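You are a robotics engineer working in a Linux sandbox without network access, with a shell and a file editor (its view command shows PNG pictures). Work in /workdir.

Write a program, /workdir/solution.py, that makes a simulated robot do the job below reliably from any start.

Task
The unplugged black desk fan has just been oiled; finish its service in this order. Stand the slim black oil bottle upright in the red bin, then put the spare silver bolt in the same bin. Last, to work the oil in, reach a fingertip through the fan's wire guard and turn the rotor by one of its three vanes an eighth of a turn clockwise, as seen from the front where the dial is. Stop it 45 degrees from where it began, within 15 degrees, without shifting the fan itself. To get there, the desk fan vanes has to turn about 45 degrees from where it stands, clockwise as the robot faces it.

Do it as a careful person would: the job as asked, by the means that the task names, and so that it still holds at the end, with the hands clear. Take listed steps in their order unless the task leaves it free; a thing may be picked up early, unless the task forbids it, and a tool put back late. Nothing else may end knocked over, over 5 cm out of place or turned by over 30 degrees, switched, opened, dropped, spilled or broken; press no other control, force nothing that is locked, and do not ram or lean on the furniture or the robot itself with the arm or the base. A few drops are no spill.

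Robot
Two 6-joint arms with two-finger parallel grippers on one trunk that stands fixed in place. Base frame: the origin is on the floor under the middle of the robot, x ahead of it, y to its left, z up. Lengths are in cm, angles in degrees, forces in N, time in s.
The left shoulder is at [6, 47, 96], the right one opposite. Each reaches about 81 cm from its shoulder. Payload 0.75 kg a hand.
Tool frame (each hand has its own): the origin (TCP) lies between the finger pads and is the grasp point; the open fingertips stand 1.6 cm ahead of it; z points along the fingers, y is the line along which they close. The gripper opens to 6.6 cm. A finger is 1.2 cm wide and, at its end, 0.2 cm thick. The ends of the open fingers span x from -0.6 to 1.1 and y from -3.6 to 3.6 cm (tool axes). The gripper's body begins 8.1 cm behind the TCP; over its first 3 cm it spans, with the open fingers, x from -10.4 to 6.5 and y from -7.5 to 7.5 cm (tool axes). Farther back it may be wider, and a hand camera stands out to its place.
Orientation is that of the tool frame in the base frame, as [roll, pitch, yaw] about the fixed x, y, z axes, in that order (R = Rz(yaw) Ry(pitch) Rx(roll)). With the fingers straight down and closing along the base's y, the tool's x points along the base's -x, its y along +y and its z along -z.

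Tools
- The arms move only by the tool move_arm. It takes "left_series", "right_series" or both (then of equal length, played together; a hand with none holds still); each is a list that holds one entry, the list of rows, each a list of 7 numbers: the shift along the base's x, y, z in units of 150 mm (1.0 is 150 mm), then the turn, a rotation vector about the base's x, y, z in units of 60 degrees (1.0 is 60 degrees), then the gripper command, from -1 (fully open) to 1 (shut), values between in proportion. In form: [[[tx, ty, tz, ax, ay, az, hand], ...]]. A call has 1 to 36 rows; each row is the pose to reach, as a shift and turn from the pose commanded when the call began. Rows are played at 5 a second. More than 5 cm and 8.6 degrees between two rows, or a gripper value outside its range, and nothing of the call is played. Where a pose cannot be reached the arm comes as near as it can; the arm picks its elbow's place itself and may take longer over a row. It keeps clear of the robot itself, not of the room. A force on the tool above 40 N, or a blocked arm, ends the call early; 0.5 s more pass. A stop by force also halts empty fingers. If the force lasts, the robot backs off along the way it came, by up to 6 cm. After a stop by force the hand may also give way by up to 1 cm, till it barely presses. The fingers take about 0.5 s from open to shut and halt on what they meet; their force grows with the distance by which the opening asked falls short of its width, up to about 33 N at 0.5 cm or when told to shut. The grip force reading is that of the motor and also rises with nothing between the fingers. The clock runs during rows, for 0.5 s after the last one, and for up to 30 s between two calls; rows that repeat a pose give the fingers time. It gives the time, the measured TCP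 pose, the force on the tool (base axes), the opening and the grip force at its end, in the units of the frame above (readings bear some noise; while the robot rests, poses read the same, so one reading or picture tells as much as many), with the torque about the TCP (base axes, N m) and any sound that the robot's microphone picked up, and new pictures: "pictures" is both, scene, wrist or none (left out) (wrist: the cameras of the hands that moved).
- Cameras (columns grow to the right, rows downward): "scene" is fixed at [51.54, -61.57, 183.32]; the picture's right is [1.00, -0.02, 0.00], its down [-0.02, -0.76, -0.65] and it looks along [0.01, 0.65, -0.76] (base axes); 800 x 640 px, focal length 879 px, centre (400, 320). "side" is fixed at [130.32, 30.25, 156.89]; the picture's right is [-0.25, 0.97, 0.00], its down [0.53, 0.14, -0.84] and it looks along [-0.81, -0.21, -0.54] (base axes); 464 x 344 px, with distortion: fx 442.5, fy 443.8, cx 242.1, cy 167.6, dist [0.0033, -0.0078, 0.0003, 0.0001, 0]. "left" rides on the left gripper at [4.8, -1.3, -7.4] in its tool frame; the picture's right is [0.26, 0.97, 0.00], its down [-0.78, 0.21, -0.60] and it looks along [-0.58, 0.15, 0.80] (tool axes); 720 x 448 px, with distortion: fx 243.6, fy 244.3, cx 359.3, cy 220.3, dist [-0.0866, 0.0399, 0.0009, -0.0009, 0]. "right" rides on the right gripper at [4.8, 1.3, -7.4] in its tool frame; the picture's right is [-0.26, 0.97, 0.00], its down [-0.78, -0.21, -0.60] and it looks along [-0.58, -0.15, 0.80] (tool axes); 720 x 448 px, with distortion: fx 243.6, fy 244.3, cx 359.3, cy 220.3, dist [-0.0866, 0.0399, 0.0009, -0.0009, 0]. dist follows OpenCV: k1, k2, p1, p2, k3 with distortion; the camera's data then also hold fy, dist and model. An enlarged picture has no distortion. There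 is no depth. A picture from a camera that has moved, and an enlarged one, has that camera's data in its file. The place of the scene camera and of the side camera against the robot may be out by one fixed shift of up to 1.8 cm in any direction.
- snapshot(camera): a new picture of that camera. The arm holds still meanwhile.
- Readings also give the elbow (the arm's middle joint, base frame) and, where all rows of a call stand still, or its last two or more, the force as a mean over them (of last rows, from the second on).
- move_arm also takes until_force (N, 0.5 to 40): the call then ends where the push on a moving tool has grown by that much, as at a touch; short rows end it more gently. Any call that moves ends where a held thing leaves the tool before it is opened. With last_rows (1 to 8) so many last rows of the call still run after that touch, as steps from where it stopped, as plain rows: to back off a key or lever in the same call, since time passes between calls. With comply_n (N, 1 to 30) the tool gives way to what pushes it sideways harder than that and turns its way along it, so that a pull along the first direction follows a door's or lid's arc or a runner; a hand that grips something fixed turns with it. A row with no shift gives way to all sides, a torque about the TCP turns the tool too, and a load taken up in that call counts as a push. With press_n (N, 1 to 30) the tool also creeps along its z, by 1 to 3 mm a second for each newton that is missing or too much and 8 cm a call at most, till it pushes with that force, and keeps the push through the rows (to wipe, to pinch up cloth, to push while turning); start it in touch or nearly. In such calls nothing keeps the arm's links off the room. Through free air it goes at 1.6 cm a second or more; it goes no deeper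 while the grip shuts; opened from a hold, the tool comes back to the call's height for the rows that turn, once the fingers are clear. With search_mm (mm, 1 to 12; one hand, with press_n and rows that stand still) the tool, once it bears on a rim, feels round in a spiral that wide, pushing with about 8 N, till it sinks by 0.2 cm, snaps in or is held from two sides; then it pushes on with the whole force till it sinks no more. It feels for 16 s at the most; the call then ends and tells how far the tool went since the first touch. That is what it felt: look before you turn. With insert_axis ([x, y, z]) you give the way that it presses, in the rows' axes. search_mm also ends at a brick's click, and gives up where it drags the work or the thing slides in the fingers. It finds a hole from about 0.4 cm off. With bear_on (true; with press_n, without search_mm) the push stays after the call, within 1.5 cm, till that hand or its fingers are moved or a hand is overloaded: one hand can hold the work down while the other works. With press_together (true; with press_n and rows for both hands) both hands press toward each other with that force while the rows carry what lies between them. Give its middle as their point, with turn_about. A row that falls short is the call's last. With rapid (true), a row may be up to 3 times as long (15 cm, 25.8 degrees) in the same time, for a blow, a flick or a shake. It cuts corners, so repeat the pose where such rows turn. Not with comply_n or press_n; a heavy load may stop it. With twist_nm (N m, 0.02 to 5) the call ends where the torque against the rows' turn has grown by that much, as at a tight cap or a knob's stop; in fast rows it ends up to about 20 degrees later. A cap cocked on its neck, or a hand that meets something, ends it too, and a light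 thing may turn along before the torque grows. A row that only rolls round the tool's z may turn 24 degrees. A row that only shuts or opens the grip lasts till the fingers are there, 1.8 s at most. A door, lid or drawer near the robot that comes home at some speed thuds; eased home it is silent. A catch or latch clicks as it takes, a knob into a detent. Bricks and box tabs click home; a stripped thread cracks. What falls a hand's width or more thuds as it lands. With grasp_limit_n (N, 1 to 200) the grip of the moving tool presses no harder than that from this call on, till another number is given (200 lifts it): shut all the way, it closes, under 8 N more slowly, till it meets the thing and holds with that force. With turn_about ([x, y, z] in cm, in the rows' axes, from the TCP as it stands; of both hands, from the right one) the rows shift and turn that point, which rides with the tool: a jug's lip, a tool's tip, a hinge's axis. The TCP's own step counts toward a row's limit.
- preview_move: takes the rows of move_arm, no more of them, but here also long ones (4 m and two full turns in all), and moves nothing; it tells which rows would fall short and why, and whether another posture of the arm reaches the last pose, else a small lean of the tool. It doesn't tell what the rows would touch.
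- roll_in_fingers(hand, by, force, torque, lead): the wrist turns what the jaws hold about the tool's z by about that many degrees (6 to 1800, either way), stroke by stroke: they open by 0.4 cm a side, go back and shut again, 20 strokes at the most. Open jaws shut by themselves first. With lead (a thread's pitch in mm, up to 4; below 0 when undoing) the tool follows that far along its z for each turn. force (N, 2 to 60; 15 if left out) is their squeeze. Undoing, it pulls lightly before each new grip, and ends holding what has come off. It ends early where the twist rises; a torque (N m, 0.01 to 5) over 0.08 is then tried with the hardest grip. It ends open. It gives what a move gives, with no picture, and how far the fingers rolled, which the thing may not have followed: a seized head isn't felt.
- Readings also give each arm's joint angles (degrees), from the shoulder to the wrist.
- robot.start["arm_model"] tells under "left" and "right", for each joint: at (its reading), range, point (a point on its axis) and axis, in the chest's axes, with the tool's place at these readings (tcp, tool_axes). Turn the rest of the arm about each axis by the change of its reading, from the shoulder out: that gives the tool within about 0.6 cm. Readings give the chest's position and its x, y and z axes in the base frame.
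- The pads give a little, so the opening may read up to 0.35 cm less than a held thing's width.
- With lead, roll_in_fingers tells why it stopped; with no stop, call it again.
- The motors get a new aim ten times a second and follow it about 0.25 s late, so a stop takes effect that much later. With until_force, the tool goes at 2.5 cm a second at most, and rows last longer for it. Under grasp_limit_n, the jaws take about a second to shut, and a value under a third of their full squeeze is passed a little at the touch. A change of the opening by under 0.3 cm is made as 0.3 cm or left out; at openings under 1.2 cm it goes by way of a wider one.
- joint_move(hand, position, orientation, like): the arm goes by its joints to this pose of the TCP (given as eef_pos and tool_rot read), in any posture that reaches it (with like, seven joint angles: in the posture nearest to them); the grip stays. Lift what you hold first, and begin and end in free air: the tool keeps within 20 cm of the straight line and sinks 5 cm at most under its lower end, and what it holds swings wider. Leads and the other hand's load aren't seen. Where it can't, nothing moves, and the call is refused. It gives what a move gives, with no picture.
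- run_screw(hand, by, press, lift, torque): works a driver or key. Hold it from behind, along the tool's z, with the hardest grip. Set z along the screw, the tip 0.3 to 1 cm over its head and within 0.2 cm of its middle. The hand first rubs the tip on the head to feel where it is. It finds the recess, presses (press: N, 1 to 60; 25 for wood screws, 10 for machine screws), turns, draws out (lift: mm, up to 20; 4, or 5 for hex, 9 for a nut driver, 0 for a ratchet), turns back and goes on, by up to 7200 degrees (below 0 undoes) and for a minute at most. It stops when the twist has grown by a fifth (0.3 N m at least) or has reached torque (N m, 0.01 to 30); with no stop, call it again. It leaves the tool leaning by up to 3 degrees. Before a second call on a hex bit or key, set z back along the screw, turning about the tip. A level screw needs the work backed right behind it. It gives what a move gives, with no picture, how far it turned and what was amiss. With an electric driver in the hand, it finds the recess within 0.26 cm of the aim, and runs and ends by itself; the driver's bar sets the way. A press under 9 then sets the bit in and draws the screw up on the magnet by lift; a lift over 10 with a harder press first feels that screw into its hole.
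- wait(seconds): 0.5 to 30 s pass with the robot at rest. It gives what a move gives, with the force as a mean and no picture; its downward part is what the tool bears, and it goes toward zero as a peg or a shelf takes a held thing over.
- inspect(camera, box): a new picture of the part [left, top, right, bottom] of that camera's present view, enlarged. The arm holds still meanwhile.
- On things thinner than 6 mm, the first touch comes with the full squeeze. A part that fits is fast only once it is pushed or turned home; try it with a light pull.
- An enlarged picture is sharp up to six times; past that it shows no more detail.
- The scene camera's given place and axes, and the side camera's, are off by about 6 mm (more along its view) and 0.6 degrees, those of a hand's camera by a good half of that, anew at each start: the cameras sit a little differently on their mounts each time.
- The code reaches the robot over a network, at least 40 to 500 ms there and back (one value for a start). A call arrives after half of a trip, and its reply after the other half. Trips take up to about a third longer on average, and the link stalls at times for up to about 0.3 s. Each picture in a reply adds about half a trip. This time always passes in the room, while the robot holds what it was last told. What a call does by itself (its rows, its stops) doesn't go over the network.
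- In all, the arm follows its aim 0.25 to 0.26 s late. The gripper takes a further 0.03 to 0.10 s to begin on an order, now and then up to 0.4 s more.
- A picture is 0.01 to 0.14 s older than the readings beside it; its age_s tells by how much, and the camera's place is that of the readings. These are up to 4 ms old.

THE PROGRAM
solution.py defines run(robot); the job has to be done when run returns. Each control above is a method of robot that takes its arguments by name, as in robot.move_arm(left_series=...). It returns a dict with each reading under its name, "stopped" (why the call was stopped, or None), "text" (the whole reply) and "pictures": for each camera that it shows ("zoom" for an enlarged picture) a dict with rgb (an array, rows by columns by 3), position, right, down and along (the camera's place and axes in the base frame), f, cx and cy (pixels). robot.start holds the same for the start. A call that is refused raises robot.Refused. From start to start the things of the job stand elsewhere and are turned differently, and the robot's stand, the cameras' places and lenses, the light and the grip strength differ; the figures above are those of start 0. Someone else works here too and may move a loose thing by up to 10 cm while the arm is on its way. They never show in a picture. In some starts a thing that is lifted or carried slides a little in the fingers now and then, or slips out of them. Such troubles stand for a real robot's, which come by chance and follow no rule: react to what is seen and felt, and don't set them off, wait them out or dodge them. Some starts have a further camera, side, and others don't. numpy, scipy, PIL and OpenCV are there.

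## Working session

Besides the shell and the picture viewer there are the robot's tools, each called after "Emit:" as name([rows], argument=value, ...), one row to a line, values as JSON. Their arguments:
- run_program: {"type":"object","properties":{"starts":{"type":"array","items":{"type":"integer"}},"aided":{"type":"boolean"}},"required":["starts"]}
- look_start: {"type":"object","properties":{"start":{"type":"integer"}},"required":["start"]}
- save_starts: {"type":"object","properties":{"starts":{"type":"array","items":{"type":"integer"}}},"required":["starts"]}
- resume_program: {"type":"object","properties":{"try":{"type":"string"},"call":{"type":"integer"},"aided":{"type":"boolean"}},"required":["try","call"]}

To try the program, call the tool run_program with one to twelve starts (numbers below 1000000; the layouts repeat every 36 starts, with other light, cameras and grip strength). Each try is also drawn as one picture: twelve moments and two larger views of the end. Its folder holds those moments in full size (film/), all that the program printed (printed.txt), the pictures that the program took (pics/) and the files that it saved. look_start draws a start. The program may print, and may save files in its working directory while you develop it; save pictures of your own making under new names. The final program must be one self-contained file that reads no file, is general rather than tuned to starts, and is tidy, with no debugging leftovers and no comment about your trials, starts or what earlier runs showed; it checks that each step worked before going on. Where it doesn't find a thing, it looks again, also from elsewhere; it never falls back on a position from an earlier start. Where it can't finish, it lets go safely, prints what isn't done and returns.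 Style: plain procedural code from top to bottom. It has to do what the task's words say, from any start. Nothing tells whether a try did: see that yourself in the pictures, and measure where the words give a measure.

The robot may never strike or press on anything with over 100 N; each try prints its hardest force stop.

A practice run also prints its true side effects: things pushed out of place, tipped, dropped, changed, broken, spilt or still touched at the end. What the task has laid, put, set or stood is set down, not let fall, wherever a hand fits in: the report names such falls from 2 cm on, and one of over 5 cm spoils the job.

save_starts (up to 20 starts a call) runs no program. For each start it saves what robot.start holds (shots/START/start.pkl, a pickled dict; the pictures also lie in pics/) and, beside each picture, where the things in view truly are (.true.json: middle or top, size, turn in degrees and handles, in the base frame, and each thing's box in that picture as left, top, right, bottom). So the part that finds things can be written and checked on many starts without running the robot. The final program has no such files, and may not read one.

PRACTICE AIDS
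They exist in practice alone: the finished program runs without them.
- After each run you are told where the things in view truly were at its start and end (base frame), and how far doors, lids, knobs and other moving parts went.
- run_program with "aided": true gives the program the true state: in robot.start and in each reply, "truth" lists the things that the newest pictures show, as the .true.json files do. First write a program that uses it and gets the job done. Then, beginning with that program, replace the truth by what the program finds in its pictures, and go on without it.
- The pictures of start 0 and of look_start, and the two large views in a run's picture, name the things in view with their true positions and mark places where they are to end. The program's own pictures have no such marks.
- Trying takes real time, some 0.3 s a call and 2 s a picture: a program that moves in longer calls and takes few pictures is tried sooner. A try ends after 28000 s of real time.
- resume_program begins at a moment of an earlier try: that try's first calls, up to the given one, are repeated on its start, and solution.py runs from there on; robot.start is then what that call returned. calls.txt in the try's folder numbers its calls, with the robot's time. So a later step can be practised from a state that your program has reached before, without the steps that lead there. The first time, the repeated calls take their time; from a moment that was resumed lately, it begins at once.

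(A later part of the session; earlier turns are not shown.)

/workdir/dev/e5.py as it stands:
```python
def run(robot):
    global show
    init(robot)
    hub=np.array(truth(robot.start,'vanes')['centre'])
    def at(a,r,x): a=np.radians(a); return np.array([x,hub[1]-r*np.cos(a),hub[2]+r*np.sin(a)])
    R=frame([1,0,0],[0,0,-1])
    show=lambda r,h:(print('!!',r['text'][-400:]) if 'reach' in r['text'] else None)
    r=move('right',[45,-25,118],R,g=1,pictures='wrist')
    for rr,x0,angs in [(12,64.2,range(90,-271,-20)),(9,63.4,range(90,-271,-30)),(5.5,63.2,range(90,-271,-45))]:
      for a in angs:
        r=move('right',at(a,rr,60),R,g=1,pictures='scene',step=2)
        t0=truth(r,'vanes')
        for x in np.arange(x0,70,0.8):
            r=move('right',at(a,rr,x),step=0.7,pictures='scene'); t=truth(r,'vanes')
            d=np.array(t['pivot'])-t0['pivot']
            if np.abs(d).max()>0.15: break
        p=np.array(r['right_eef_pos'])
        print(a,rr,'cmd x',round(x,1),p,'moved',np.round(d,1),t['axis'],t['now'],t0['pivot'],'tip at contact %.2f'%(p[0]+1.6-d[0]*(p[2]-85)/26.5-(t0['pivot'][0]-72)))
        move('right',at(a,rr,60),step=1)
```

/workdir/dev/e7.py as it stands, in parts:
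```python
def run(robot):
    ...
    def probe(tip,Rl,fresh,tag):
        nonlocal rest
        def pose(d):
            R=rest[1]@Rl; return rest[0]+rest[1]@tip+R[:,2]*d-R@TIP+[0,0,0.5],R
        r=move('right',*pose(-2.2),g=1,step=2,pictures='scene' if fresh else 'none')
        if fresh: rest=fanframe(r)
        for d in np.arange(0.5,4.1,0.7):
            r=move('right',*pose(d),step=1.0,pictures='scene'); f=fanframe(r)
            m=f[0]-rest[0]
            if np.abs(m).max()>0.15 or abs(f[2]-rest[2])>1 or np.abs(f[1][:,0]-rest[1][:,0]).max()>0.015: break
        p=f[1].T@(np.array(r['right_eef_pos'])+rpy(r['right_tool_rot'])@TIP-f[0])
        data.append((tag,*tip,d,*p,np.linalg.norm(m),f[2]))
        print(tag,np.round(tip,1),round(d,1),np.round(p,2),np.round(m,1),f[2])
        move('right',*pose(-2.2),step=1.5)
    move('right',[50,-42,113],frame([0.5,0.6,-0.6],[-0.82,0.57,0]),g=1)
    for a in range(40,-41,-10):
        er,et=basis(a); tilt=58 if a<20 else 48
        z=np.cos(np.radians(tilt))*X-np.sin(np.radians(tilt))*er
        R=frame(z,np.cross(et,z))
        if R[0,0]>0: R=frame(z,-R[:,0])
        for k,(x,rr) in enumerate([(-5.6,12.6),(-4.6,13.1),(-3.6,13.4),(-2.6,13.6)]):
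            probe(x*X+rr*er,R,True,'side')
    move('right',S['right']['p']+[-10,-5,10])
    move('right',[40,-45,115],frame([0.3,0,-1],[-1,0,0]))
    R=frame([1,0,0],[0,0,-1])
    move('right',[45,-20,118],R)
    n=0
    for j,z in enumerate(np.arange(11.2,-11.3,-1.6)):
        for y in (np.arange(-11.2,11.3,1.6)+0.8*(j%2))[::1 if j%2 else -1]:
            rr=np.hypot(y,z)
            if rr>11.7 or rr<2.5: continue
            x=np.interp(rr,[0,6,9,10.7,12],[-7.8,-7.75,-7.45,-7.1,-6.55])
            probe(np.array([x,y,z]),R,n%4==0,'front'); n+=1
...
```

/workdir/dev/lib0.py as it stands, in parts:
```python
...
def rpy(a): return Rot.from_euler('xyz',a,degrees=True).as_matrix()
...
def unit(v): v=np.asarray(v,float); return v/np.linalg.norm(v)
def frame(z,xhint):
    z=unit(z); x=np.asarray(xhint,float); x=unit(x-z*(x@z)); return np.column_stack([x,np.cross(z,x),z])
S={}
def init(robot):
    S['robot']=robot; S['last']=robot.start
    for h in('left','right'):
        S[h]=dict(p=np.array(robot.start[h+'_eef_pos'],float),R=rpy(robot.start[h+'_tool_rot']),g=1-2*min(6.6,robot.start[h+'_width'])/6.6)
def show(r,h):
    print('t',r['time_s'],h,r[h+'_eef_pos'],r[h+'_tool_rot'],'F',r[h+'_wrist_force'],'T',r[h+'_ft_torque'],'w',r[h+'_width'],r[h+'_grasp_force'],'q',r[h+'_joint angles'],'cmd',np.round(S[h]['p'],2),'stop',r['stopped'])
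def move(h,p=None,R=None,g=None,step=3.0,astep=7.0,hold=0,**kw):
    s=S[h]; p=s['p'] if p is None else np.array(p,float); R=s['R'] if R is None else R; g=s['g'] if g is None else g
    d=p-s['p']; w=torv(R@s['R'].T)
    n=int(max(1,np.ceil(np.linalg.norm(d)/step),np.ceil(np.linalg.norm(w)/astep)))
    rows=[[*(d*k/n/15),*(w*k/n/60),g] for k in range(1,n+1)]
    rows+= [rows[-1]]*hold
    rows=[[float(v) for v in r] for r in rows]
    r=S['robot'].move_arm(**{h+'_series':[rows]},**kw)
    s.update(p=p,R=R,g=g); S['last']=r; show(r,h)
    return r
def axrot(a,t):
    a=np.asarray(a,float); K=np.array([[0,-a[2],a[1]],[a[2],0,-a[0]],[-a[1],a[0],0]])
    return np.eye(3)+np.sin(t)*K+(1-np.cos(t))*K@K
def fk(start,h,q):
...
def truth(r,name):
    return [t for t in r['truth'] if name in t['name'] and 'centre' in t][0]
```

Emit:
run_program(starts=[12], aided=true)

```text
start 12: the program ran to its end; ended at 1493 s after 1512 calls; force stops 0; side effects: unit was pushed out of place; picture: runs/008_start12/film.png
truly, at the start (base frame, cm): sealed contact oil bottle middle [55.4, 0.5, 91.5], turned 179.0 degrees; rework bin top [63.1, 19.5, 85.3], turned 169.0 degrees; bolt middle [52.5, -29.7, 85.9], turned 3.0 degrees; rework bin middle [63.1, 19.5, 88.0], turned 169.0 degrees; desk fan vanes middle [69.3, -20.0, 111.5], turned to -0.0 degrees (shut 0.0, open 180.0)
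truly, at the end (base frame, cm): sealed contact oil bottle middle [55.4, 0.5, 91.5], turned 179.0 degrees; rework bin top [63.1, 19.5, 85.3], turned 169.0 degrees; bolt middle [52.5, -29.7, 85.9], turned 3.0 degrees; rework bin middle [63.1, 19.5, 88.0], turned 169.0 degrees; desk fan vanes middle [71.8, -22.4, 111.5], turned to 4.7 degrees (shut 0.0, open 180.0); desk fan speed dial middle [69.1, -23.2, 89.7], turned to 0.0 degrees (shut 0.0, open 120.0); desk fan middle [75.9, -21.3, 104.9], turned -74.0 degrees; desk fan cord middle [84.5, -28.3, 86.3]; desk fan plug middle [86.7, -33.6, 87.2], turned -101.0 degrees; programming jig flash key middle [88.8, -25.5, 89.6], slid to -0.0 (shut 0.0, open 0.3); programming jig test key middle [88.8, -30.0, 89.6], slid to -0.0 (shut 0.0, open 0.3); level sensor middle [75.4, -52.2, 87.5], turned -90.0 degrees; programming jig power switch middle [88.6, -9.0, 89.8], turned to -7.0 degrees (shut -7.0, open 7.0); insulation tester power switch middle [86.1, -50.2, 90.2], turned to -7.0 degrees (shut -7.0, open 7.0); flashed board middle [81.0, 8.0, 85.6], turned -90.0 degrees; programming jig clamp middle [100.3, -20.0, 95.8], turned to -0.0 degrees (shut 0.0, open 80.0)
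truly, parts that move: desk fan vanes turns from 0 (shut) to 180 (open) degrees: -0 at the start, -0 to 4.7 on the way, 4.7 at the end; desk fan speed dial turns from 0 (shut) to 120 (open) degrees: 0 at the start, 0 to 0 on the way, 0 at the end; insulation tester power switch turns from -7 (shut) to 7 (open) degrees: -7 at the start, -7 to -7 on the way, -7 at the end; programming jig test key slides from 0 (shut) to 3 (open) mm: -0 at the start, -0 to -0 on the way, -0 at the end; programming jig flash key slides from 0 (shut) to 3 (open) mm: -0 at the start, -0 to -0 on the way, -0 at the end; programming jig power switch turns from -7 (shut) to 7 (open) degrees: -7 at the start, -7 to -7 on the way, -7 at the end; programming jig clamp turns from 0 (shut) to 80 (open) degrees: -0 at the start, -0 to -0 on the way, -0 at the end; insulation tester hood turns from 0 (shut) to 80 (open) degrees: -0 at the start, -0 to -0 on the way, -0 at the end
[0. 0. 0.] 4.7
front [-7.4 -8.  -4.8] 4.0 [-10.54  -4.15  -3.47] [0. 0. 0.] 4.7
front [-7.1 -9.6 -4.8] 4.0 [-10.25  -5.73  -3.45] [0. 0. 0.] 4.7
front [-7.  -8.8 -6.4] 4.0 [-10.21  -4.95  -5.06] [0. 0. 0.] 4.7
front [-7.3 -7.2 -6.4] 4.0 [-10.5   -3.27  -5.02] [0. 0. 0.] 4.7
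front [-7.5 -5.6 -6.4] 4.0 [-10.73  -1.65  -5.  ] [0. 0. 0.] 4.7
front [-7.6 -4.  -6.4] 4.0 [-10.91  -0.14  -5.03] [0. 0. 0.] 4.7
front [-7.7 -2.4 -6.4] 4.0 [-10.91   1.49  -5.03] [0. 0. 0.] 4.7
front [-7.7 -0.8 -6.4] 4.0 [-10.96   3.12  -4.9 ] [0. 0. 0.] 4.7
front [-7.7  0.8 -6.4] 4.0 [-11.04   4.66  -5.03] [0. 0. 0.] 4.7
front [-7.7  2.4 -6.4] 4.0 [-11.02   6.25  -5.03] [0. 0. 0.] 4.7
front [-7.6  4.  -6.4] 4.0 [-10.94   7.89  -5.06] [0. 0. 0.] 4.7
front [-7.5  5.6 -6.4] 4.0 [-10.81   9.53  -4.99] [0. 0. 0.] 4.7
front [-7.3  7.2 -6.4] 4.0 [-10.68  11.02  -5.08] [0. 0. 0.] 4.7
front [-7.   8.8 -6.4] 4.0 [-10.41  12.62  -5.12] [0. 0. 0.] 4.7
front [-6.8  8.  -8. ] 4.0 [-10.24  11.95  -6.62] [0. 0. 0.] 4.7
front [-7.2  6.4 -8. ] 4.0 [-10.68  10.27  -6.6 ] [0. 0. 0.] 4.7
front [-7.4  4.8 -8. ] 4.0 [-10.87   8.64  -6.63] [0. 0. 0.] 4.7
front [-7.5  3.2 -8. ] 4.0 [-11.01   7.11  -6.52] [0. 0. 0.] 4.7
front [-7.5  1.6 -8. ] 4.0 [-11.12   5.49  -6.58] [0. 0. 0.] 4.7
front [-7.6 -0.  -8. ] 4.0 [-11.09   3.88  -6.58] [0. 0. 0.] 4.7
front [-7.5 -1.6 -8. ] 4.0 [-11.11   2.34  -6.6 ] [0. 0. 0.] 4.7
front [-7.5 -3.2 -8. ] 4.0 [-11.13   0.78  -6.55] [0. 0. 0.] 4.7
front [-7.4 -4.8 -8. ] 4.0 [-10.97  -0.79  -6.57] [0. 0. 0.] 4.7
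front [-7.2 -6.4 -8. ] 4.0 [-10.79  -2.51  -6.62] [0. 0. 0.] 4.7
front [-6.8 -8.  -8. ] 4.0 [-10.5   -4.    -6.56] [0. 0. 0.] 4.7
front [-6.9 -5.6 -9.6] 4.0 [-10.53  -1.59  -8.2 ] [0. 0. 0.] 4.7
front [-7.2 -4.  -9.6] 4.0 [-10.93  -0.03  -8.16] [0. 0. 0.] 4.7
front [-7.3 -2.4 -9.6] 4.0 [-10.92   1.62  -8.14] [0. 0. 0.] 4.7
front [-7.3 -0.8 -9.6] 4.0 [-11.06   3.2   -8.1 ] [0. 0. 0.] 4.7
front [-7.3  0.8 -9.6] 4.0 [-11.09   4.8   -8.22] [0. 0. 0.] 4.7
front [-7.3  2.4 -9.6] 4.0 [-11.02   6.43  -8.24] [0. 0. 0.] 4.7
front [-7.2  4.  -9.6] 4.0 [-11.     8.05  -8.19] [0. 0. 0.] 4.7
front [-6.9  5.6 -9.6] 4.0 [-10.77   9.55  -8.24] [0. 0. 0.] 4.7
front [ -6.7   3.2 -11.2] 4.0 [-10.58   7.06  -9.76] [0. 0. 0.] 4.7
front [ -6.8   1.6 -11.2] 4.0 [-10.76   5.54  -9.75] [0. 0. 0.] 4.7
front [ -6.9  -0.  -11.2] 4.0 [-10.72   3.98  -9.79] [0. 0. 0.] 4.7
front [ -6.8  -1.6 -11.2] 4.0 [-10.77   2.36  -9.72] [0. 0. 0.] 4.7
front [ -6.7  -3.2 -11.2] 4.0 [-10.61   0.83  -9.81] [0. 0. 0.] 4.7
```

```bash
cd /workdir; head -52 runs/008_start12/printed.txt | cut -c1-190
```

```text
side [-5.6 -9.7  8.1] 1.9 [-4.96 -9.33  7.37] [0.5 0.  0.1] -0.0
side [ -4.6 -10.    8.4] 0.5 [ -4.84 -10.44   8.34] [0.4 0.  0.1] 0.5
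side [ -3.6 -10.3   8.6] 0.5 [ -4.03 -10.75   8.77] [ 0.6 -0.1  0.1] 0.5
!! ['right hand out of reach, approached as far as the arm can: row 3 (row 3: the arm is stretched; short by 0.4 cm and 0.0 degrees)']
!! ['right hand out of reach, approached as far as the arm can: row 1 (row 1: the arm is stretched; short by 0.5 cm and 0.0 degrees)']
side [ -2.6 -10.4   8.7] 1.2 [ -2.51 -11.05   9.07] [0.2 0.  0. ] 0.5
side [ -5.6 -10.9   6.3] 1.2 [ -6.02 -11.2    5.85] [0.3 0.  0.1] 0.5
side [ -4.6 -11.3   6.5] 1.2 [ -5.49 -11.62   6.11] [ 0.5 -0.2  0.1] 0.5
side [ -3.6 -11.6   6.7] 1.2 [ -3.05 -13.08   6.39] [-0.2  0.3  0.1] 0.5
side [ -2.6 -11.8   6.8] 1.2 [ -1.95 -13.     6.34] [-0.2  0.3  0.1] 1.0
side [ -5.6 -11.8   4.3] 1.9 [ -6.29 -11.75   3.6 ] [0.9 0.  0.2] 1.5
side [ -4.6 -12.3   4.5] 1.2 [ -5.3  -12.35   4.35] [ 0.3 -0.2  0. ] 1.7
side [ -3.6 -12.6   4.6] 1.9 [ -2.35 -13.91   4.02] [-0.6  0.8  0.2] 1.9
side [ -2.6 -12.8   4.7] 1.2 [ -2.37 -13.9    4.28] [-0.1  0.2  0. ] 3.3
side [ -5.6 -12.4   2.2] 1.2 [ -6.15 -12.37   2.01] [0.2 0.  0. ] 3.9
side [ -4.6 -12.9   2.3] 1.2 [ -5.27 -13.17   2.28] [ 0.2 -0.1  0. ] 3.9
side [ -3.6 -13.2   2.3] 0.5 [ -4.44 -13.77   2.29] [ 0.2 -0.1  0. ] 4.1
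!! ['right hand out of reach, approached as far as the arm can: row 2 (row 2: the arm is stretched; short by 1.0 cm and 0.0 degrees)']
!! ['right hand out of reach, approached as far as the arm can: row 1 (row 1: the arm is stretched; short by 0.7 cm and 0.0 degrees)']
!! ['right hand out of reach, approached as far as the arm can: row 1 (row 1: the arm is stretched; short by 0.7 cm and 0.0 degrees)']
side [ -2.6 -13.4   2.4] 4.0 [ -3.66 -14.2    1.96] [0. 0. 0.] 4.2
side [ -5.6 -12.6   0. ] 4.0 [ -6.81 -12.31   0.3 ] [0.1 0.  0. ] 4.2
side [ -4.6 -13.1   0. ] 4.0 [ -5.68 -12.9    0.27] [0.1 0.  0. ] 4.2
side [ -3.6 -13.4   0. ] 4.0 [ -5.03 -13.75   0.27] [ 0.2 -0.1  0. ] 4.2
side [ -2.6 -13.6   0. ] 4.0 [ -4.21 -14.18   0.2 ] [ 0.2 -0.2  0. ] 4.3
side [ -5.6 -12.4  -2.2] 4.0 [ -6.76 -11.93  -1.38] [0. 0. 0.] 4.3
side [ -4.6 -12.9  -2.3] 4.0 [ -5.66 -12.53  -1.56] [0. 0. 0.] 4.4
side [ -3.6 -13.2  -2.3] 4.0 [ -5.09 -13.27  -1.73] [ 0.2 -0.1  0. ] 4.4
!! ['right hand out of reach, approached as far as the arm can: row 1 (row 1: the arm is stretched; short by 0.8 cm and 0.0 degrees)']
side [ -2.6 -13.4  -2.4] 4.0 [ -4.24 -13.6   -2.43] [0. 0. 0.] 4.4
side [ -5.6 -11.8  -4.3] 4.0 [ -7.32 -11.66  -3.19] [0. 0. 0.] 4.4
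side [ -4.6 -12.3  -4.5] 4.0 [ -6.32 -12.16  -3.47] [0. 0. 0.] 4.4
side [ -3.6 -12.6  -4.6] 4.0 [ -5.45 -12.75  -3.6 ] [0.1 0.  0. ] 4.4
side [ -2.6 -12.8  -4.7] 4.0 [ -4.49 -13.38  -3.77] [0. 0. 0.] 4.5
side [ -5.6 -10.9  -6.3] 4.0 [ -7.27 -10.97  -5.34] [0. 0. 0.] 4.5
side [ -4.6 -11.3  -6.5] 4.0 [ -6.35 -11.62  -5.07] [0. 0. 0.] 4.5
side [ -3.6 -11.6  -6.7] 4.0 [ -5.29 -11.77  -5.22] [0. 0. 0.] 4.5
side [ -2.6 -11.8  -6.8] 4.0 [ -4.96 -12.71  -5.79] [ 0.4 -0.1  0.1] 4.6
side [-5.6 -9.7 -8.1] 4.0 [-7.37 -9.83 -6.24] [0. 0. 0.] 4.7
side [ -4.6 -10.   -8.4] 4.0 [ -6.45 -10.43  -6.42] [0. 0. 0.] 4.7
side [ -3.6 -10.3  -8.6] 4.0 [ -5.4  -10.39  -6.59] [0. 0. 0.] 4.7
side [ -2.6 -10.4  -8.7] 4.0 [ -4.96 -11.33  -7.3 ] [0.6 0.1 0.1] 4.7
front [-6.7  3.2 11.2] 4.0 [-6.75  0.78 11.18] [0.1 0.  0. ] 4.7
front [-6.8  1.6 11.2] 4.0 [-6.79 -0.94 11.16] [0. 0. 0.] 4.7
front [-6.9 -0.  11.2] 4.0 [-6.83 -2.59 11.08] [0. 0. 0.] 4.7
front [-6.8 -1.6 11.2] 4.0 [-6.83 -4.12 11.09] [0. 0. 0.] 4.7
front [-6.7 -3.2 11.2] 4.0 [-6.7  -5.66 11.1 ] [0. 0. 0.] 4.7
!! ['right hand out of reach, approached as far as the arm can: row 1 (row 1: joint 4, 6 at its end (1 is at the shoulder); short by 0.9 cm and 1.0 degrees)']
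front [-6.9 -5.6  9.6] 4.0 [-6.75 -6.1  10.74] [0. 0. 0.] 4.7
front [-7.2 -4.   9.6] 4.0 [-7.06 -4.43 10.78] [0. 0. 0.] 4.7
front [-7.3 -2.4  9.6] 4.0 [-7.07 -2.87 10.74] [0. 0. 0.] 4.7
front [-7.3 -0.8  9.6] 4.0 [-7.25 -1.3  10.78] [0. 0. 0.] 4.7
```

```bash
cd /workdir
python3 - <<'E'
s=open('/workdir/dev/lib0.py').read()
s=s.replace("""    s.update(p=p,R=R,g=g); S['last']=r; show(r,h)
""","""    s.update(p=p,R=R,g=g); S['last']=r
    if r['stopped'] or 'out of reach' in r['text']:
        s.update(p=np.array(r[h+'_eef_pos'])+[0,0,0.4],R=rpy(r[h+'_tool_rot']))
    show(r,h)
""")
open('/workdir/dev/lib0.py','w').write(s)
s=open('/workdir/dev/e7.py').read()
i=s.index("    move('right',[50,-42,113]"); j=s.index("    R=frame([1,0,0],[0,0,-1])")
s=s[:i]+s[j:]
s=s.replace("np.arange(0.5,4.1,0.7)","(0.8,1.5,2.2)").replace("pictures='scene'","pictures='wrist'").replace("n%4==0","n%6==0")
s=s.replace("probe(np.array([x,y,z]),R,n%6==0,'front'); n+=1","""probe(np.array([x,y,z]),R,n%6==0,'front'); n+=1
            if len(data)>6 and all(d[-2]<0.15 for d in data[-6:]): print('six misses in a row'); break
        else: continue
        break""")
open('/workdir/dev/e8.py','w').write(s)
E
cat dev/lib0.py dev/e8.py > solution.py; tail -22 solution.py
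```

```text
        if fresh: rest=fanframe(r)
        for d in (0.8,1.5,2.2):
            r=move('right',*pose(d),step=1.0,pictures='wrist'); f=fanframe(r)
            m=f[0]-rest[0]
            if np.abs(m).max()>0.15 or abs(f[2]-rest[2])>1 or np.abs(f[1][:,0]-rest[1][:,0]).max()>0.015: break
        p=f[1].T@(np.array(r['right_eef_pos'])+rpy(r['right_tool_rot'])@TIP-f[0])
        data.append((tag,*tip,d,*p,np.linalg.norm(m),f[2]))
        print(tag,np.round(tip,1),round(d,1),np.round(p,2),np.round(m,1),f[2])
        move('right',*pose(-2.2),step=1.5)
    R=frame([1,0,0],[0,0,-1])
    move('right',[45,-20,118],R)
    n=0
    for j,z in enumerate(np.arange(11.2,-11.3,-1.6)):
        for y in (np.arange(-11.2,11.3,1.6)+0.8*(j%2))[::1 if j%2 else -1]:
            rr=np.hypot(y,z)
            if rr>11.7 or rr<2.5: continue
            x=np.interp(rr,[0,6,9,10.7,12],[-7.8,-7.75,-7.45,-7.1,-6.55])
            probe(np.array([x,y,z]),R,n%6==0,'front'); n+=1
            if len(data)>6 and all(d[-2]<0.15 for d in data[-6:]): print('six misses in a row'); break
        else: continue
        break
    pickle.dump(data,open('data.pkl','wb'))
```

Emit:
run_program(starts=[12], aided=true)

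```text
start 12: the program ran to its end; ended at 650 s after 621 calls; force stops 0; side effects: none; picture: runs/009_start12/film.png
truly, at the start (base frame, cm): sealed contact oil bottle middle [55.4, 0.5, 91.5], turned 179.0 degrees; rework bin top [63.1, 19.5, 85.3], turned 169.0 degrees; bolt middle [52.5, -29.7, 85.9], turned 3.0 degrees; rework bin middle [63.1, 19.5, 88.0], turned 169.0 degrees; desk fan vanes middle [69.3, -20.0, 111.5], turned to -0.0 degrees (shut 0.0, open 180.0)
truly, at the end (base frame, cm): sealed contact oil bottle middle [55.4, 0.5, 91.5], turned 179.0 degrees; rework bin top [63.1, 19.5, 85.3], turned 169.0 degrees; bolt middle [52.5, -29.7, 85.9], turned 3.0 degrees; rework bin middle [63.1, 19.5, 88.0], turned 169.0 degrees; desk fan vanes middle [68.7, -18.0, 111.5], turned to -2.2 degrees (shut 0.0, open 180.0); desk fan speed dial middle [65.9, -17.5, 89.7], turned to 0.0 degrees (shut 0.0, open 120.0); desk fan middle [72.8, -18.7, 104.9], turned -100.0 degrees; desk fan cord middle [79.2, -30.0, 85.8]; desk fan plug middle [82.1, -34.0, 87.1], turned -82.0 degrees; programming jig flash key middle [88.8, -25.5, 89.6], slid to -0.0 (shut 0.0, open 0.3); programming jig power switch middle [88.6, -9.0, 89.8], turned to -7.0 degrees (shut -7.0, open 7.0); programming jig test key middle [88.8, -30.0, 89.6], slid to -0.0 (shut 0.0, open 0.3); level sensor middle [78.6, -46.0, 87.5], turned -90.0 degrees; flashed board middle [81.0, 8.0, 85.6], turned -90.0 degrees; programming jig clamp middle [100.3, -20.0, 95.8], turned to -0.0 degrees (shut 0.0, open 80.0); programming jig middle [101.0, -20.0, 89.4], turned -90.0 degrees
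truly, parts that move: desk fan vanes turns from 0 (shut) to 180 (open) degrees: -0 at the start, -2.2 to 0.5 on the way, -2.2 at the end; desk fan speed dial turns from 0 (shut) to 120 (open) degrees: 0 at the start, 0 to 0 on the way, 0 at the end; programming jig power switch turns from -7 (shut) to 7 (open) degrees: -7 at the start, -7 to -7 on the way, -7 at the end; programming jig flash key slides from 0 (shut) to 3 (open) mm: -0 at the start, -0 to -0 on the way, -0 at the end; programming jig test key slides from 0 (shut) to 3 (open) mm: -0 at the start, -0 to -0 on the way, -0 at the end; programming jig clamp turns from 0 (shut) to 80 (open) degrees: -0 at the start, -0 to -0 on the way, -0 at the end; insulation tester power switch turns from -7 (shut) to 7 (open) degrees: -7 at the start, -7 to -7 on the way, -7 at the end
4 -5.01] [ 0.4 -0.1  0.1] -1.6
front [-7.  -8.8 -6.4] 0.8 [-6.89 -8.56 -6.61] [ 0.1 -0.1  0. ] -1.6
front [-7.3 -7.2 -6.4] 0.8 [-7.19 -7.03 -6.66] [ 0.1 -0.1  0. ] -1.6
front [-7.5 -5.6 -6.4] 1.5 [-6.85 -5.53 -6.63] [ 0.4 -0.1  0.1] -1.6
front [-7.6 -4.  -6.4] 1.5 [-6.84 -3.86 -6.74] [ 0.4 -0.1  0.1] -1.6
front [-7.7 -2.4 -6.4] 1.5 [-6.88 -2.25 -6.76] [ 0.4 -0.1  0.1] -1.6
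front [-7.7 -0.8 -6.4] 1.5 [-6.95 -0.7  -6.65] [0.3 0.  0.1] -1.6
front [-7.7  0.8 -6.4] 1.5 [-6.86  0.98 -6.63] [0.3 0.  0.1] -1.6
front [-7.7  2.4 -6.4] 2.2 [-6.78  2.63 -6.72] [ 0.9 -0.1  0.2] -1.7
front [-7.6  4.  -6.4] 2.2 [-6.5   4.31 -6.81] [0.7 0.  0.2] -1.8
front [-7.5  5.6 -6.4] 2.2 [-6.36  5.76 -6.73] [0.4 0.1 0.1] -1.9
front [-7.3  7.2 -6.4] 0.8 [-6.88  6.96 -6.75] [-0.1  0.2  0. ] -1.9
front [-7.   8.8 -6.4] 0.8 [-6.62  8.66 -6.87] [-0.1  0.2  0. ] -1.9
front [-6.8  8.  -8. ] 0.8 [-6.35  7.78 -8.46] [-0.1  0.2  0. ] -1.9
front [-7.2  6.4 -8. ] 0.8 [-6.77  6.16 -8.41] [-0.1  0.2  0. ] -1.9
front [-7.4  4.8 -8. ] 2.2 [-6.26  5.11 -8.34] [0.5 0.  0.1] -1.9
front [-7.5  3.2 -8. ] 0.8 [-7.17  3.01 -8.38] [0.  0.1 0. ] -1.9
front [-7.5  1.6 -8. ] 0.8 [-7.08  1.45 -8.27] [0.  0.1 0. ] -1.9
front [-7.6 -0.  -8. ] 0.8 [-7.11 -0.26 -8.24] [0.  0.1 0. ] -1.9
front [-7.5 -1.6 -8. ] 0.8 [-7.07 -1.85 -8.21] [0.  0.1 0. ] -1.9
front [-7.5 -3.2 -8. ] 0.8 [-7.01 -3.43 -8.28] [0.  0.1 0. ] -1.9
front [-7.4 -4.8 -8. ] 1.5 [-6.57 -4.71 -8.13] [0.2 0.  0.1] -1.9
front [-7.2 -6.4 -8. ] 1.5 [-6.5  -6.29 -8.24] [ 0.4 -0.1  0.1] -2.0
front [-6.8 -8.  -8. ] 1.5 [-6.36 -8.01 -8.1 ] [ 0.6 -0.1  0.1] -1.9
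front [-6.9 -5.6 -9.6] 0.8 [-6.81 -5.35 -9.79] [ 0.1 -0.1  0. ] -2.0
front [-7.2 -4.  -9.6] 0.8 [-7.   -3.8  -9.86] [ 0.1 -0.1  0. ] -2.0
front [-7.3 -2.4 -9.6] 0.8 [-7.09 -2.19 -9.96] [ 0.1 -0.1  0. ] -2.0
front [-7.3 -0.8 -9.6] 1.5 [-6.52 -0.78 -9.92] [0.3 0.  0.1] -2.0
front [-7.3  0.8 -9.6] 2.2 [-6.3   0.92 -9.88] [ 0.9 -0.1  0.2] -2.1
front [-7.3  2.4 -9.6] 2.2 [-6.33  2.53 -9.98] [0.8 0.  0.2] -2.2
front [-7.2  4.  -9.6] 0.8 [-6.8   3.87 -9.95] [0.  0.1 0. ] -2.2
front [-6.9  5.6 -9.6] 0.8 [-6.58  5.45 -9.96] [0.  0.1 0. ] -2.2
front [ -6.7   3.2 -11.2] 0.8 [ -6.37   3.05 -11.48] [0.  0.1 0. ] -2.2
front [ -6.8   1.6 -11.2] 1.5 [ -6.2    1.82 -11.49] [0.3 0.  0.1] -2.2
front [ -6.9  -0.  -11.2] 1.5 [-6.140e+00  1.000e-02 -1.152e+01] [0.4 0.  0.1] -2.2
front [ -6.8  -1.6 -11.2] 1.5 [ -6.29  -1.66 -11.48] [0.6 0.  0.1] -2.2
front [ -6.7  -3.2 -11.2] 1.5 [ -6.2   -3.28 -11.48] [ 0.8 -0.1  0.2] -2.2
```

```bash
cd /workdir; cat > /tmp/t.py <<'E'
import re,numpy as np,cv2
im=np.full((900,900,3),255,np.uint8)
rows=[]
for l in open('runs/009_start12/printed.txt'):
    if not l.startswith('front'): print(l.strip()[:150]); continue
    v=[float(x) for x in re.findall(r'-?\d+\.?\d*(?:e[-+]\d+)?',l)]
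    tip,d,p,m=v[:3],v[3],v[4:7],v[7:10]; rows.append((tip,d,p,m))
    ok=m[0]>=0.2
    u=(int(450-p[1]*36),int(450-p[2]*36))
    cv2.putText(im,'%.1f'%(72+p[0]),(u[0]-20,u[1]+5),0,0.55,(0,0,0) if ok else (0,0,255),2 if ok else 1)
cv2.circle(im,(450,450),int(13.3*33),(0,150,0))
cv2.imwrite('/tmp/a.png',im); print(len(rows),sum(r[3][0]>=0.2 for r in rows))
E
python3 /tmp/t.py
```

```text
160 122
```

View /tmp/a.png

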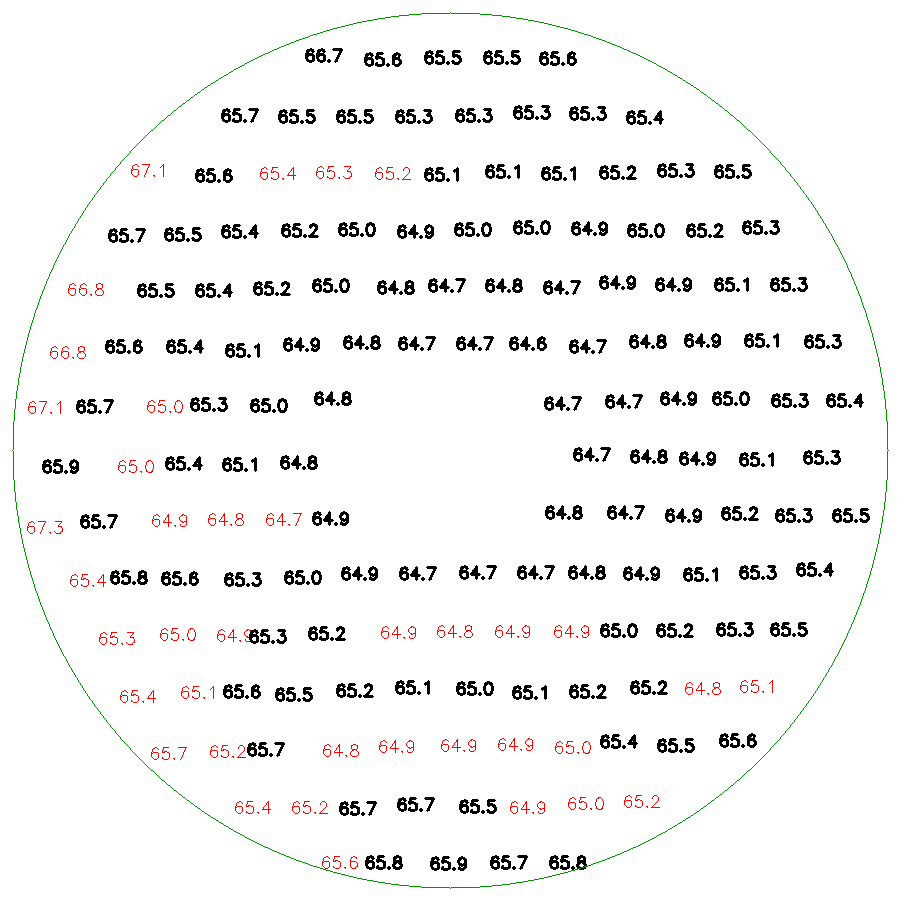

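```bash
cd /workdir; grep -E "\] 2.2 \[" runs/009_start12/printed.txt | awk '{print}' | head -30
```

```text
front [-6.7  3.2 11.2] 2.2 [-5.33  3.48 10.94] [0.5 0.  0.1] -0.0
front [-6.8  8.   8. ] 2.2 [-4.93  8.36  7.73] [0.  0.1 0. ] 0.4
front [-7.1  9.6  4.8] 2.2 [-5.23 10.09  4.42] [0. 0. 0.] 0.3
front [-7.  10.4  3.2] 2.2 [-5.15 10.6   2.67] [0.  0.1 0. ] 0.1
front [-6.8 11.2  1.6] 2.2 [-4.93 11.21  1.16] [0.  0.1 0. ] 0.1
front [-7.3  9.6  1.6] 2.2 [-6.34  9.86  1.17] [0.7 0.  0.2] -0.1
front [-7.6  7.2  0. ] 2.2 [-6.64  7.37 -0.4 ] [0.7 0.  0.2] -0.5
front [-7.2 10.4  0. ] 2.2 [-6.14 10.78 -0.49] [0.7 0.  0.2] -0.6
front [-6.8 11.2 -1.6] 2.2 [-4.74 11.24 -2.18] [0.  0.1 0. ] -0.7
front [-7.3  9.6 -1.6] 2.2 [-6.29  9.74 -2.  ] [0.5 0.1 0.1] -0.8
front [-7.7  5.6 -3.2] 2.2 [-6.68  5.73 -3.63] [0.7 0.  0.2] -1.0
front [-7.6  7.2 -3.2] 2.2 [-6.42  7.5  -3.6 ] [0.6 0.  0.1] -1.2
front [-7.4  8.8 -3.2] 2.2 [-6.24  8.89 -3.58] [0.2 0.2 0.1] -1.3
front [-7.7  4.8 -4.8] 2.2 [-6.67  5.04 -5.21] [ 0.8 -0.1  0.2] -1.4
front [-7.8  3.2 -4.8] 2.2 [-6.8   3.4  -5.12] [ 0.8 -0.1  0.2] -1.5
front [-7.7  2.4 -6.4] 2.2 [-6.78  2.63 -6.72] [ 0.9 -0.1  0.2] -1.7
front [-7.6  4.  -6.4] 2.2 [-6.5   4.31 -6.81] [0.7 0.  0.2] -1.8
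front [-7.5  5.6 -6.4] 2.2 [-6.36  5.76 -6.73] [0.4 0.1 0.1] -1.9
front [-7.4  4.8 -8. ] 2.2 [-6.26  5.11 -8.34] [0.5 0.  0.1] -1.9
front [-7.3  0.8 -9.6] 2.2 [-6.3   0.92 -9.88] [ 0.9 -0.1  0.2] -2.1
front [-7.3  2.4 -9.6] 2.2 [-6.33  2.53 -9.98] [0.8 0.  0.2] -2.2
```

```bash
cd /workdir
cat > dev/e9.py <<'E'
def run(robot):
    global show
    init(robot)
    show=lambda r,h:(print('!!',[l for l in r['text'].split('\n') if 'reach' in l]) if 'reach' in r['text'] else None)
    def fanframe(r):
        t=truth(r,'vanes'); ax=unit(t['axis']); y=unit(np.cross([0,0,1],ax))
        return np.array(t['pivot']),np.column_stack([ax,y,np.cross(ax,y)]),t['now']
    def basis(a): a=np.radians(a); return np.array([0,-np.cos(a),np.sin(a)]),np.array([0,np.sin(a),np.cos(a)])
    X=np.array([1.,0,0]); TIP=np.array([0.25,0,1.6]); data=[]
    rest=fanframe(robot.start)
    def probe(tip,Rl,tag):
        nonlocal rest
        def pose(d):
            R=rest[1]@Rl; return rest[0]+rest[1]@tip+R[:,2]*d-R@TIP+[0,0,0.4],R
        r=move('right',*pose(-2.5),g=1,step=2,pictures='wrist')
        rest=fanframe(r)
        for d in np.arange(0.0,5.1,0.7):
            r=move('right',*pose(d),step=1.0,pictures='wrist'); f=fanframe(r)
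            m=f[0]-rest[0]
            if np.abs(m).max()>0.15 or abs(f[2]-rest[2])>1 or np.abs(f[1][:,0]-rest[1][:,0]).max()>0.015: break
        p=f[1].T@(np.array(r['right_eef_pos'])+rpy(r['right_tool_rot'])@TIP-f[0])
        data.append((tag,d,p,f,r))
        print(tag,'d %.1f x %.2f r %.2f a %.1f'%(d,72+p[0],np.hypot(p[1],p[2]),np.degrees(np.arctan2(p[2],-p[1]))),np.round(m,1),np.round(f[1][:,0],2),f[2])
        move('right',*pose(-2.5),step=1.0)
    move('right',[50,-42,113],frame([0.5,0.6,-0.6],[-0.82,0.57,0]),g=1)
    for k,a in enumerate(np.arange(22,-1,-2.0)):
        er,et=basis(a); tilt=50
        z=np.cos(np.radians(tilt))*X-np.sin(np.radians(tilt))*er
        R=frame(z,np.cross(et,z))
        if R[0,0]>0: R=frame(z,-R[:,0])
        for off in (0,0.8,1.6):
            probe(-5.6*X+12.6*er-off*R[:,0],R,(a,off))
    pickle.dump(data,open('data.pkl','wb'))
E
cat dev/lib0.py dev/e9.py > solution.py
```

```text
(no output)
```

Emit:
run_program(starts=[12], aided=true)

```text
start 12: the program ran to its end; ended at 219 s after 224 calls; force stops 0; side effects: fan plug tipped; fan was pushed out of place; picture: runs/010_start12/film.png
truly, at the start (base frame, cm): sealed contact oil bottle middle [55.4, 0.5, 91.5], turned 179.0 degrees; rework bin top [63.1, 19.5, 85.3], turned 169.0 degrees; bolt middle [52.5, -29.7, 85.9], turned 3.0 degrees; rework bin middle [63.1, 19.5, 88.0], turned 169.0 degrees; desk fan vanes middle [69.3, -20.0, 111.5], turned to -0.0 degrees (shut 0.0, open 180.0)
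truly, at the end (base frame, cm): sealed contact oil bottle middle [55.4, 0.5, 91.5], turned 179.0 degrees; rework bin top [63.1, 19.5, 85.3], turned 169.0 degrees; bolt middle [52.5, -29.7, 85.9], turned 3.0 degrees; rework bin middle [63.1, 19.5, 88.0], turned 169.0 degrees; desk fan vanes middle [73.4, -25.4, 111.5], turned to 2.9 degrees (shut 0.0, open 180.0); desk fan middle [77.4, -24.5, 104.9], turned -77.0 degrees; level sensor middle [78.6, -46.0, 87.5], turned -90.0 degrees; desk fan speed dial middle [70.6, -26.0, 89.7], turned to 0.0 degrees (shut 0.0, open 120.0); programming jig test key middle [88.8, -30.0, 89.6], slid to -0.0 (shut 0.0, open 0.3); desk fan cord middle [86.6, -31.9, 87.2]; desk fan plug middle [88.8, -35.8, 86.7], turned -90.0 degrees; programming jig flash key middle [88.8, -25.5, 89.6], slid to -0.0 (shut 0.0, open 0.3); insulation tester hood middle [98.7, -62.0, 101.2], turned to -0.0 degrees (shut 0.0, open 80.0); programming jig clamp middle [100.3, -20.0, 95.8], turned to -0.0 degrees (shut 0.0, open 80.0); programming jig middle [101.0, -20.0, 89.4], turned -90.0 degrees; programming jig power switch middle [88.6, -9.0, 89.8], turned to -7.0 degrees (shut -7.0, open 7.0)
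truly, parts that move: desk fan vanes turns from 0 (shut) to 180 (open) degrees: -0 at the start, -0 to 4.8 on the way, 2.9 at the end; desk fan speed dial turns from 0 (shut) to 120 (open) degrees: 0 at the start, 0 to 0 on the way, 0 at the end; insulation tester power switch turns from -7 (shut) to 7 (open) degrees: -7 at the start, -7 to -7 on the way, -7 at the end; programming jig test key slides from 0 (shut) to 3 (open) mm: -0 at the start, -0 to -0 on the way, -0 at the end; programming jig flash key slides from 0 (shut) to 3 (open) mm: -0 at the start, -0 to -0 on the way, -0 at the end; programming jig power switch turns from -7 (shut) to 7 (open) degrees: -7 at the start, -7 to -7 on the way, -7 at the end; programming jig clamp turns from 0 (shut) to 80 (open) degrees: -0 at the start, -0 to -0 on the way, -0 at the end; insulation tester hood turns from 0 (shut) to 80 (open) degrees: -0 at the start, -0 to -0 on the way, -0 at the end
; short by 0.6 cm and 1.0 degrees)']
!! ['right hand out of reach, approached as far as the arm can: row 1 (row 1: the arm is stretched; short by 0.8 cm and 1.0 degrees)']
!! ['right hand out of reach, approached as far as the arm can: row 1 (row 1: the arm is stretched; short by 0.7 cm and 0.0 degrees)']
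!! ['right hand out of reach, approached as far as the arm can: row 1 (row 1: the arm is stretched; short by 0.7 cm and 0.0 degrees)']
!! ['right hand out of reach, approached as far as the arm can: row 1 (row 1: the arm is stretched; short by 0.6 cm and 0.0 degrees)']
!! ['right hand out of reach, approached as far as the arm can: row 1 (row 1: the arm is stretched; short by 0.7 cm and 0.0 degrees)']
!! ['right hand out of reach, approached as far as the arm can: row 1 (row 1: the arm is stretched; short by 0.7 cm and 0.0 degrees)']
!! ['right hand out of reach, approached as far as the arm can: row 1 (row 1: the arm is stretched; short by 0.7 cm and 0.0 degrees)']
(np.float64(0.0), 0.8) d 4.9 x 66.56 r 12.32 a -3.2 [0. 0. 0.] [0.98 0.22 0.  ] 2.9
!! ['right hand out of reach, approached as far as the arm can: row 1 (row 1: the arm is stretched; short by 0.9 cm and 0.0 degrees)']
!! ['right hand out of reach, approached as far as the arm can: row 1 (row 1: the arm is stretched; short by 0.6 cm and 0.0 degrees)']
!! ['right hand out of reach, approached as far as the arm can: row 1 (row 1: the arm is stretched; short by 0.8 cm and 0.0 degrees)']
!! ['right hand out of reach, approached as far as the arm can: row 1 (row 1: the arm is stretched; short by 0.7 cm and 0.0 degrees)']
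!! ['right hand out of reach, approached as far as the arm can: row 1 (row 1: the arm is stretched; short by 0.8 cm and 0.0 degrees)']
!! ['right hand out of reach, approached as far as the arm can: row 1 (row 1: the arm is stretched; short by 0.5 cm and 0.0 degrees)']
!! ['right hand out of reach, approached as far as the arm can: row 1 (row 1: the arm is stretched; short by 0.8 cm and 0.0 degrees)']
!! ['right hand out of reach, approached as far as the arm can: row 1 (row 1: the arm is stretched; short by 0.6 cm and 0.0 degrees)']
!! ['right hand out of reach, approached as far as the arm can: row 1 (row 1: the arm is stretched; short by 0.8 cm and 0.0 degrees)']
(np.float64(0.0), 1.6) d 4.9 x 66.33 r 13.19 a -1.7 [0. 0. 0.] [0.98 0.22 0.  ] 2.9
!! ['right hand out of reach, approached as far as the arm can: row 2 (row 2: the arm is stretched; short by 0.9 cm and 0.0 degrees)']
```

```bash
cd /workdir; awk '/^!!/{n++;next}{print $0, (n?"[reach x" n "]":""); n=0}' runs/010_start12/printed.txt | sed 's/np.float64//'
```

```text
((22.0), 0) d 2.1 x 67.19 r 12.11 a 20.2 [0.2 0.  0.1] [1.   0.04 0.  ] 0.3 
((22.0), 0.8) d 0.7 x 66.83 r 12.43 a 20.3 [ 0.2 -0.1  0. ] [1.   0.01 0.  ] 0.4 
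((22.0), 1.6) d 1.4 x 69.12 r 14.45 a 18.1 [-0.4  0.6  0.1] [1.   0.01 0.01] 0.4 
((20.0), 0) d 2.1 x 67.17 r 12.17 a 18.5 [ 0.3 -0.1  0. ] [1.   0.04 0.  ] 1.2 
((20.0), 0.8) d 0.7 x 66.84 r 12.53 a 18.9 [ 0.2 -0.2  0. ] [1.   0.02 0.  ] 1.5 
((20.0), 1.6) d 1.4 x 68.87 r 14.40 a 16.8 [-0.2  0.4  0.1] [1.   0.02 0.01] 1.5 
((18.0), 0) d 0.7 x 66.21 r 12.61 a 16.3 [0.4 0.  0.1] [ 1.    0.03 -0.01] 2.1 
((18.0), 0.8) d 0.7 x 66.79 r 13.25 a 16.4 [0.4 0.  0.1] [ 1.    0.04 -0.01] 2.1 
((18.0), 1.6) d 0.7 x 67.60 r 13.88 a 16.2 [0.2 0.  0.1] [ 1.    0.08 -0.01] 2.2 
((16.0), 0) d 2.1 x 67.07 r 12.24 a 14.2 [0.3 0.  0. ] [0.99 0.12 0.  ] 2.3 
((16.0), 0.8) d 0.7 x 66.75 r 13.30 a 14.3 [ 0.3 -0.1  0. ] [0.99 0.1  0.  ] 2.4 
((16.0), 1.6) d 0.7 x 67.60 r 13.92 a 14.0 [0.3 0.  0.1] [ 0.99  0.11 -0.01] 2.4 
((14.0), 0) d 1.4 x 66.88 r 12.13 a 11.8 [0.3 0.  0.1] [ 0.99  0.13 -0.01] 2.3 
((14.0), 0.8) d 0.7 x 66.77 r 13.36 a 12.7 [ 0.2 -0.1  0. ] [0.99 0.16 0.  ] 4.8 
((14.0), 1.6) d 2.8 x 67.76 r 14.03 a 12.6 [ 0.3 -0.1  0. ] [0.98 0.19 0.  ] 4.8 [reach x3]
((12.0), 0) d 0.0 x 64.83 r 10.86 a 9.2 [1.2 0.1 0.2] [ 0.98  0.2  -0.04] 3.5 
((12.0), 0.8) d 0.0 x 64.92 r 11.78 a 12.0 [1.  0.2 0.2] [ 0.98  0.21 -0.04] 3.4 [reach x1]
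((12.0), 1.6) d 4.9 x 66.00 r 13.04 a 9.6 [0. 0. 0.] [0.98 0.22 0.  ] 3.4 [reach x9]
((10.0), 0) d 4.2 x 66.80 r 12.18 a 8.9 [0.2 0.  0. ] [ 0.98  0.22 -0.01] 3.3 [reach x7]
((10.0), 0.8) d 0.0 x 66.82 r 12.43 a 1.5 [ 0.1 -0.1  0. ] [0.98 0.19 0.  ] 3.5 
((10.0), 1.6) d 0.0 x 66.84 r 12.27 a 10.4 [ 0.2 -0.1  0. ] [0.98 0.19 0.  ] 3.3 
((8.0), 0) d 0.0 x 64.82 r 11.64 a 6.6 [1.  0.1 0.2] [ 0.98  0.21 -0.03] 3.3 
((8.0), 0.8) d 0.0 x 65.64 r 12.63 a 7.7 [0.4 0.  0.1] [ 0.98  0.22 -0.01] 3.4 [reach x1]
((8.0), 1.6) d 4.9 x 65.88 r 12.90 a 5.5 [0. 0. 0.] [0.98 0.22 0.  ] 3.4 [reach x9]
((6.0), 0) d 4.9 x 66.88 r 12.39 a 6.6 [0.1 0.  0. ] [0.98 0.21 0.  ] 3.2 [reach x8]
((6.0), 0.8) d 0.0 x 66.60 r 12.96 a 1.7 [ 0.1 -0.1  0. ] [0.98 0.19 0.  ] 2.9 [reach x1]
((6.0), 1.6) d 4.9 x 66.71 r 13.70 a 5.9 [0.1 0.  0. ] [0.98 0.2  0.  ] 2.9 [reach x8]
((4.0), 0) d 2.1 x 66.76 r 12.52 a 4.0 [0.2 0.  0. ] [0.98 0.22 0.  ] 3.0 [reach x1]
((4.0), 0.8) d 4.9 x 66.23 r 13.00 a 3.2 [0. 0. 0.] [0.98 0.22 0.  ] 3.2 [reach x8]
((4.0), 1.6) d 4.9 x 66.23 r 12.88 a 1.4 [0. 0. 0.] [0.98 0.22 0.  ] 3.2 [reach x10]
((2.0), 0) d 1.4 x 65.92 r 12.97 a 3.3 [0.3 0.  0.1] [ 0.98  0.22 -0.01] 3.2 [reach x3]
((2.0), 0.8) d 4.9 x 66.19 r 12.75 a -1.1 [0. 0. 0.] [0.97 0.23 0.  ] 3.1 [reach x8]
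((2.0), 1.6) d 4.9 x 66.03 r 12.81 a -0.2 [0. 0. 0.] [0.97 0.23 0.  ] 3.1 [reach x10]
((0.0), 0) d 4.9 x 66.69 r 12.35 a 0.1 [0.1 0.  0. ] [0.97 0.23 0.  ] 2.9 [reach x9]
((0.0), 0.8) d 4.9 x 66.56 r 12.32 a -3.2 [0. 0. 0.] [0.98 0.22 0.  ] 2.9 [reach x9]
((0.0), 1.6) d 4.9 x 66.33 r 13.19 a -1.7 [0. 0. 0.] [0.98 0.22 0.  ] 2.9 [reach x9]
```

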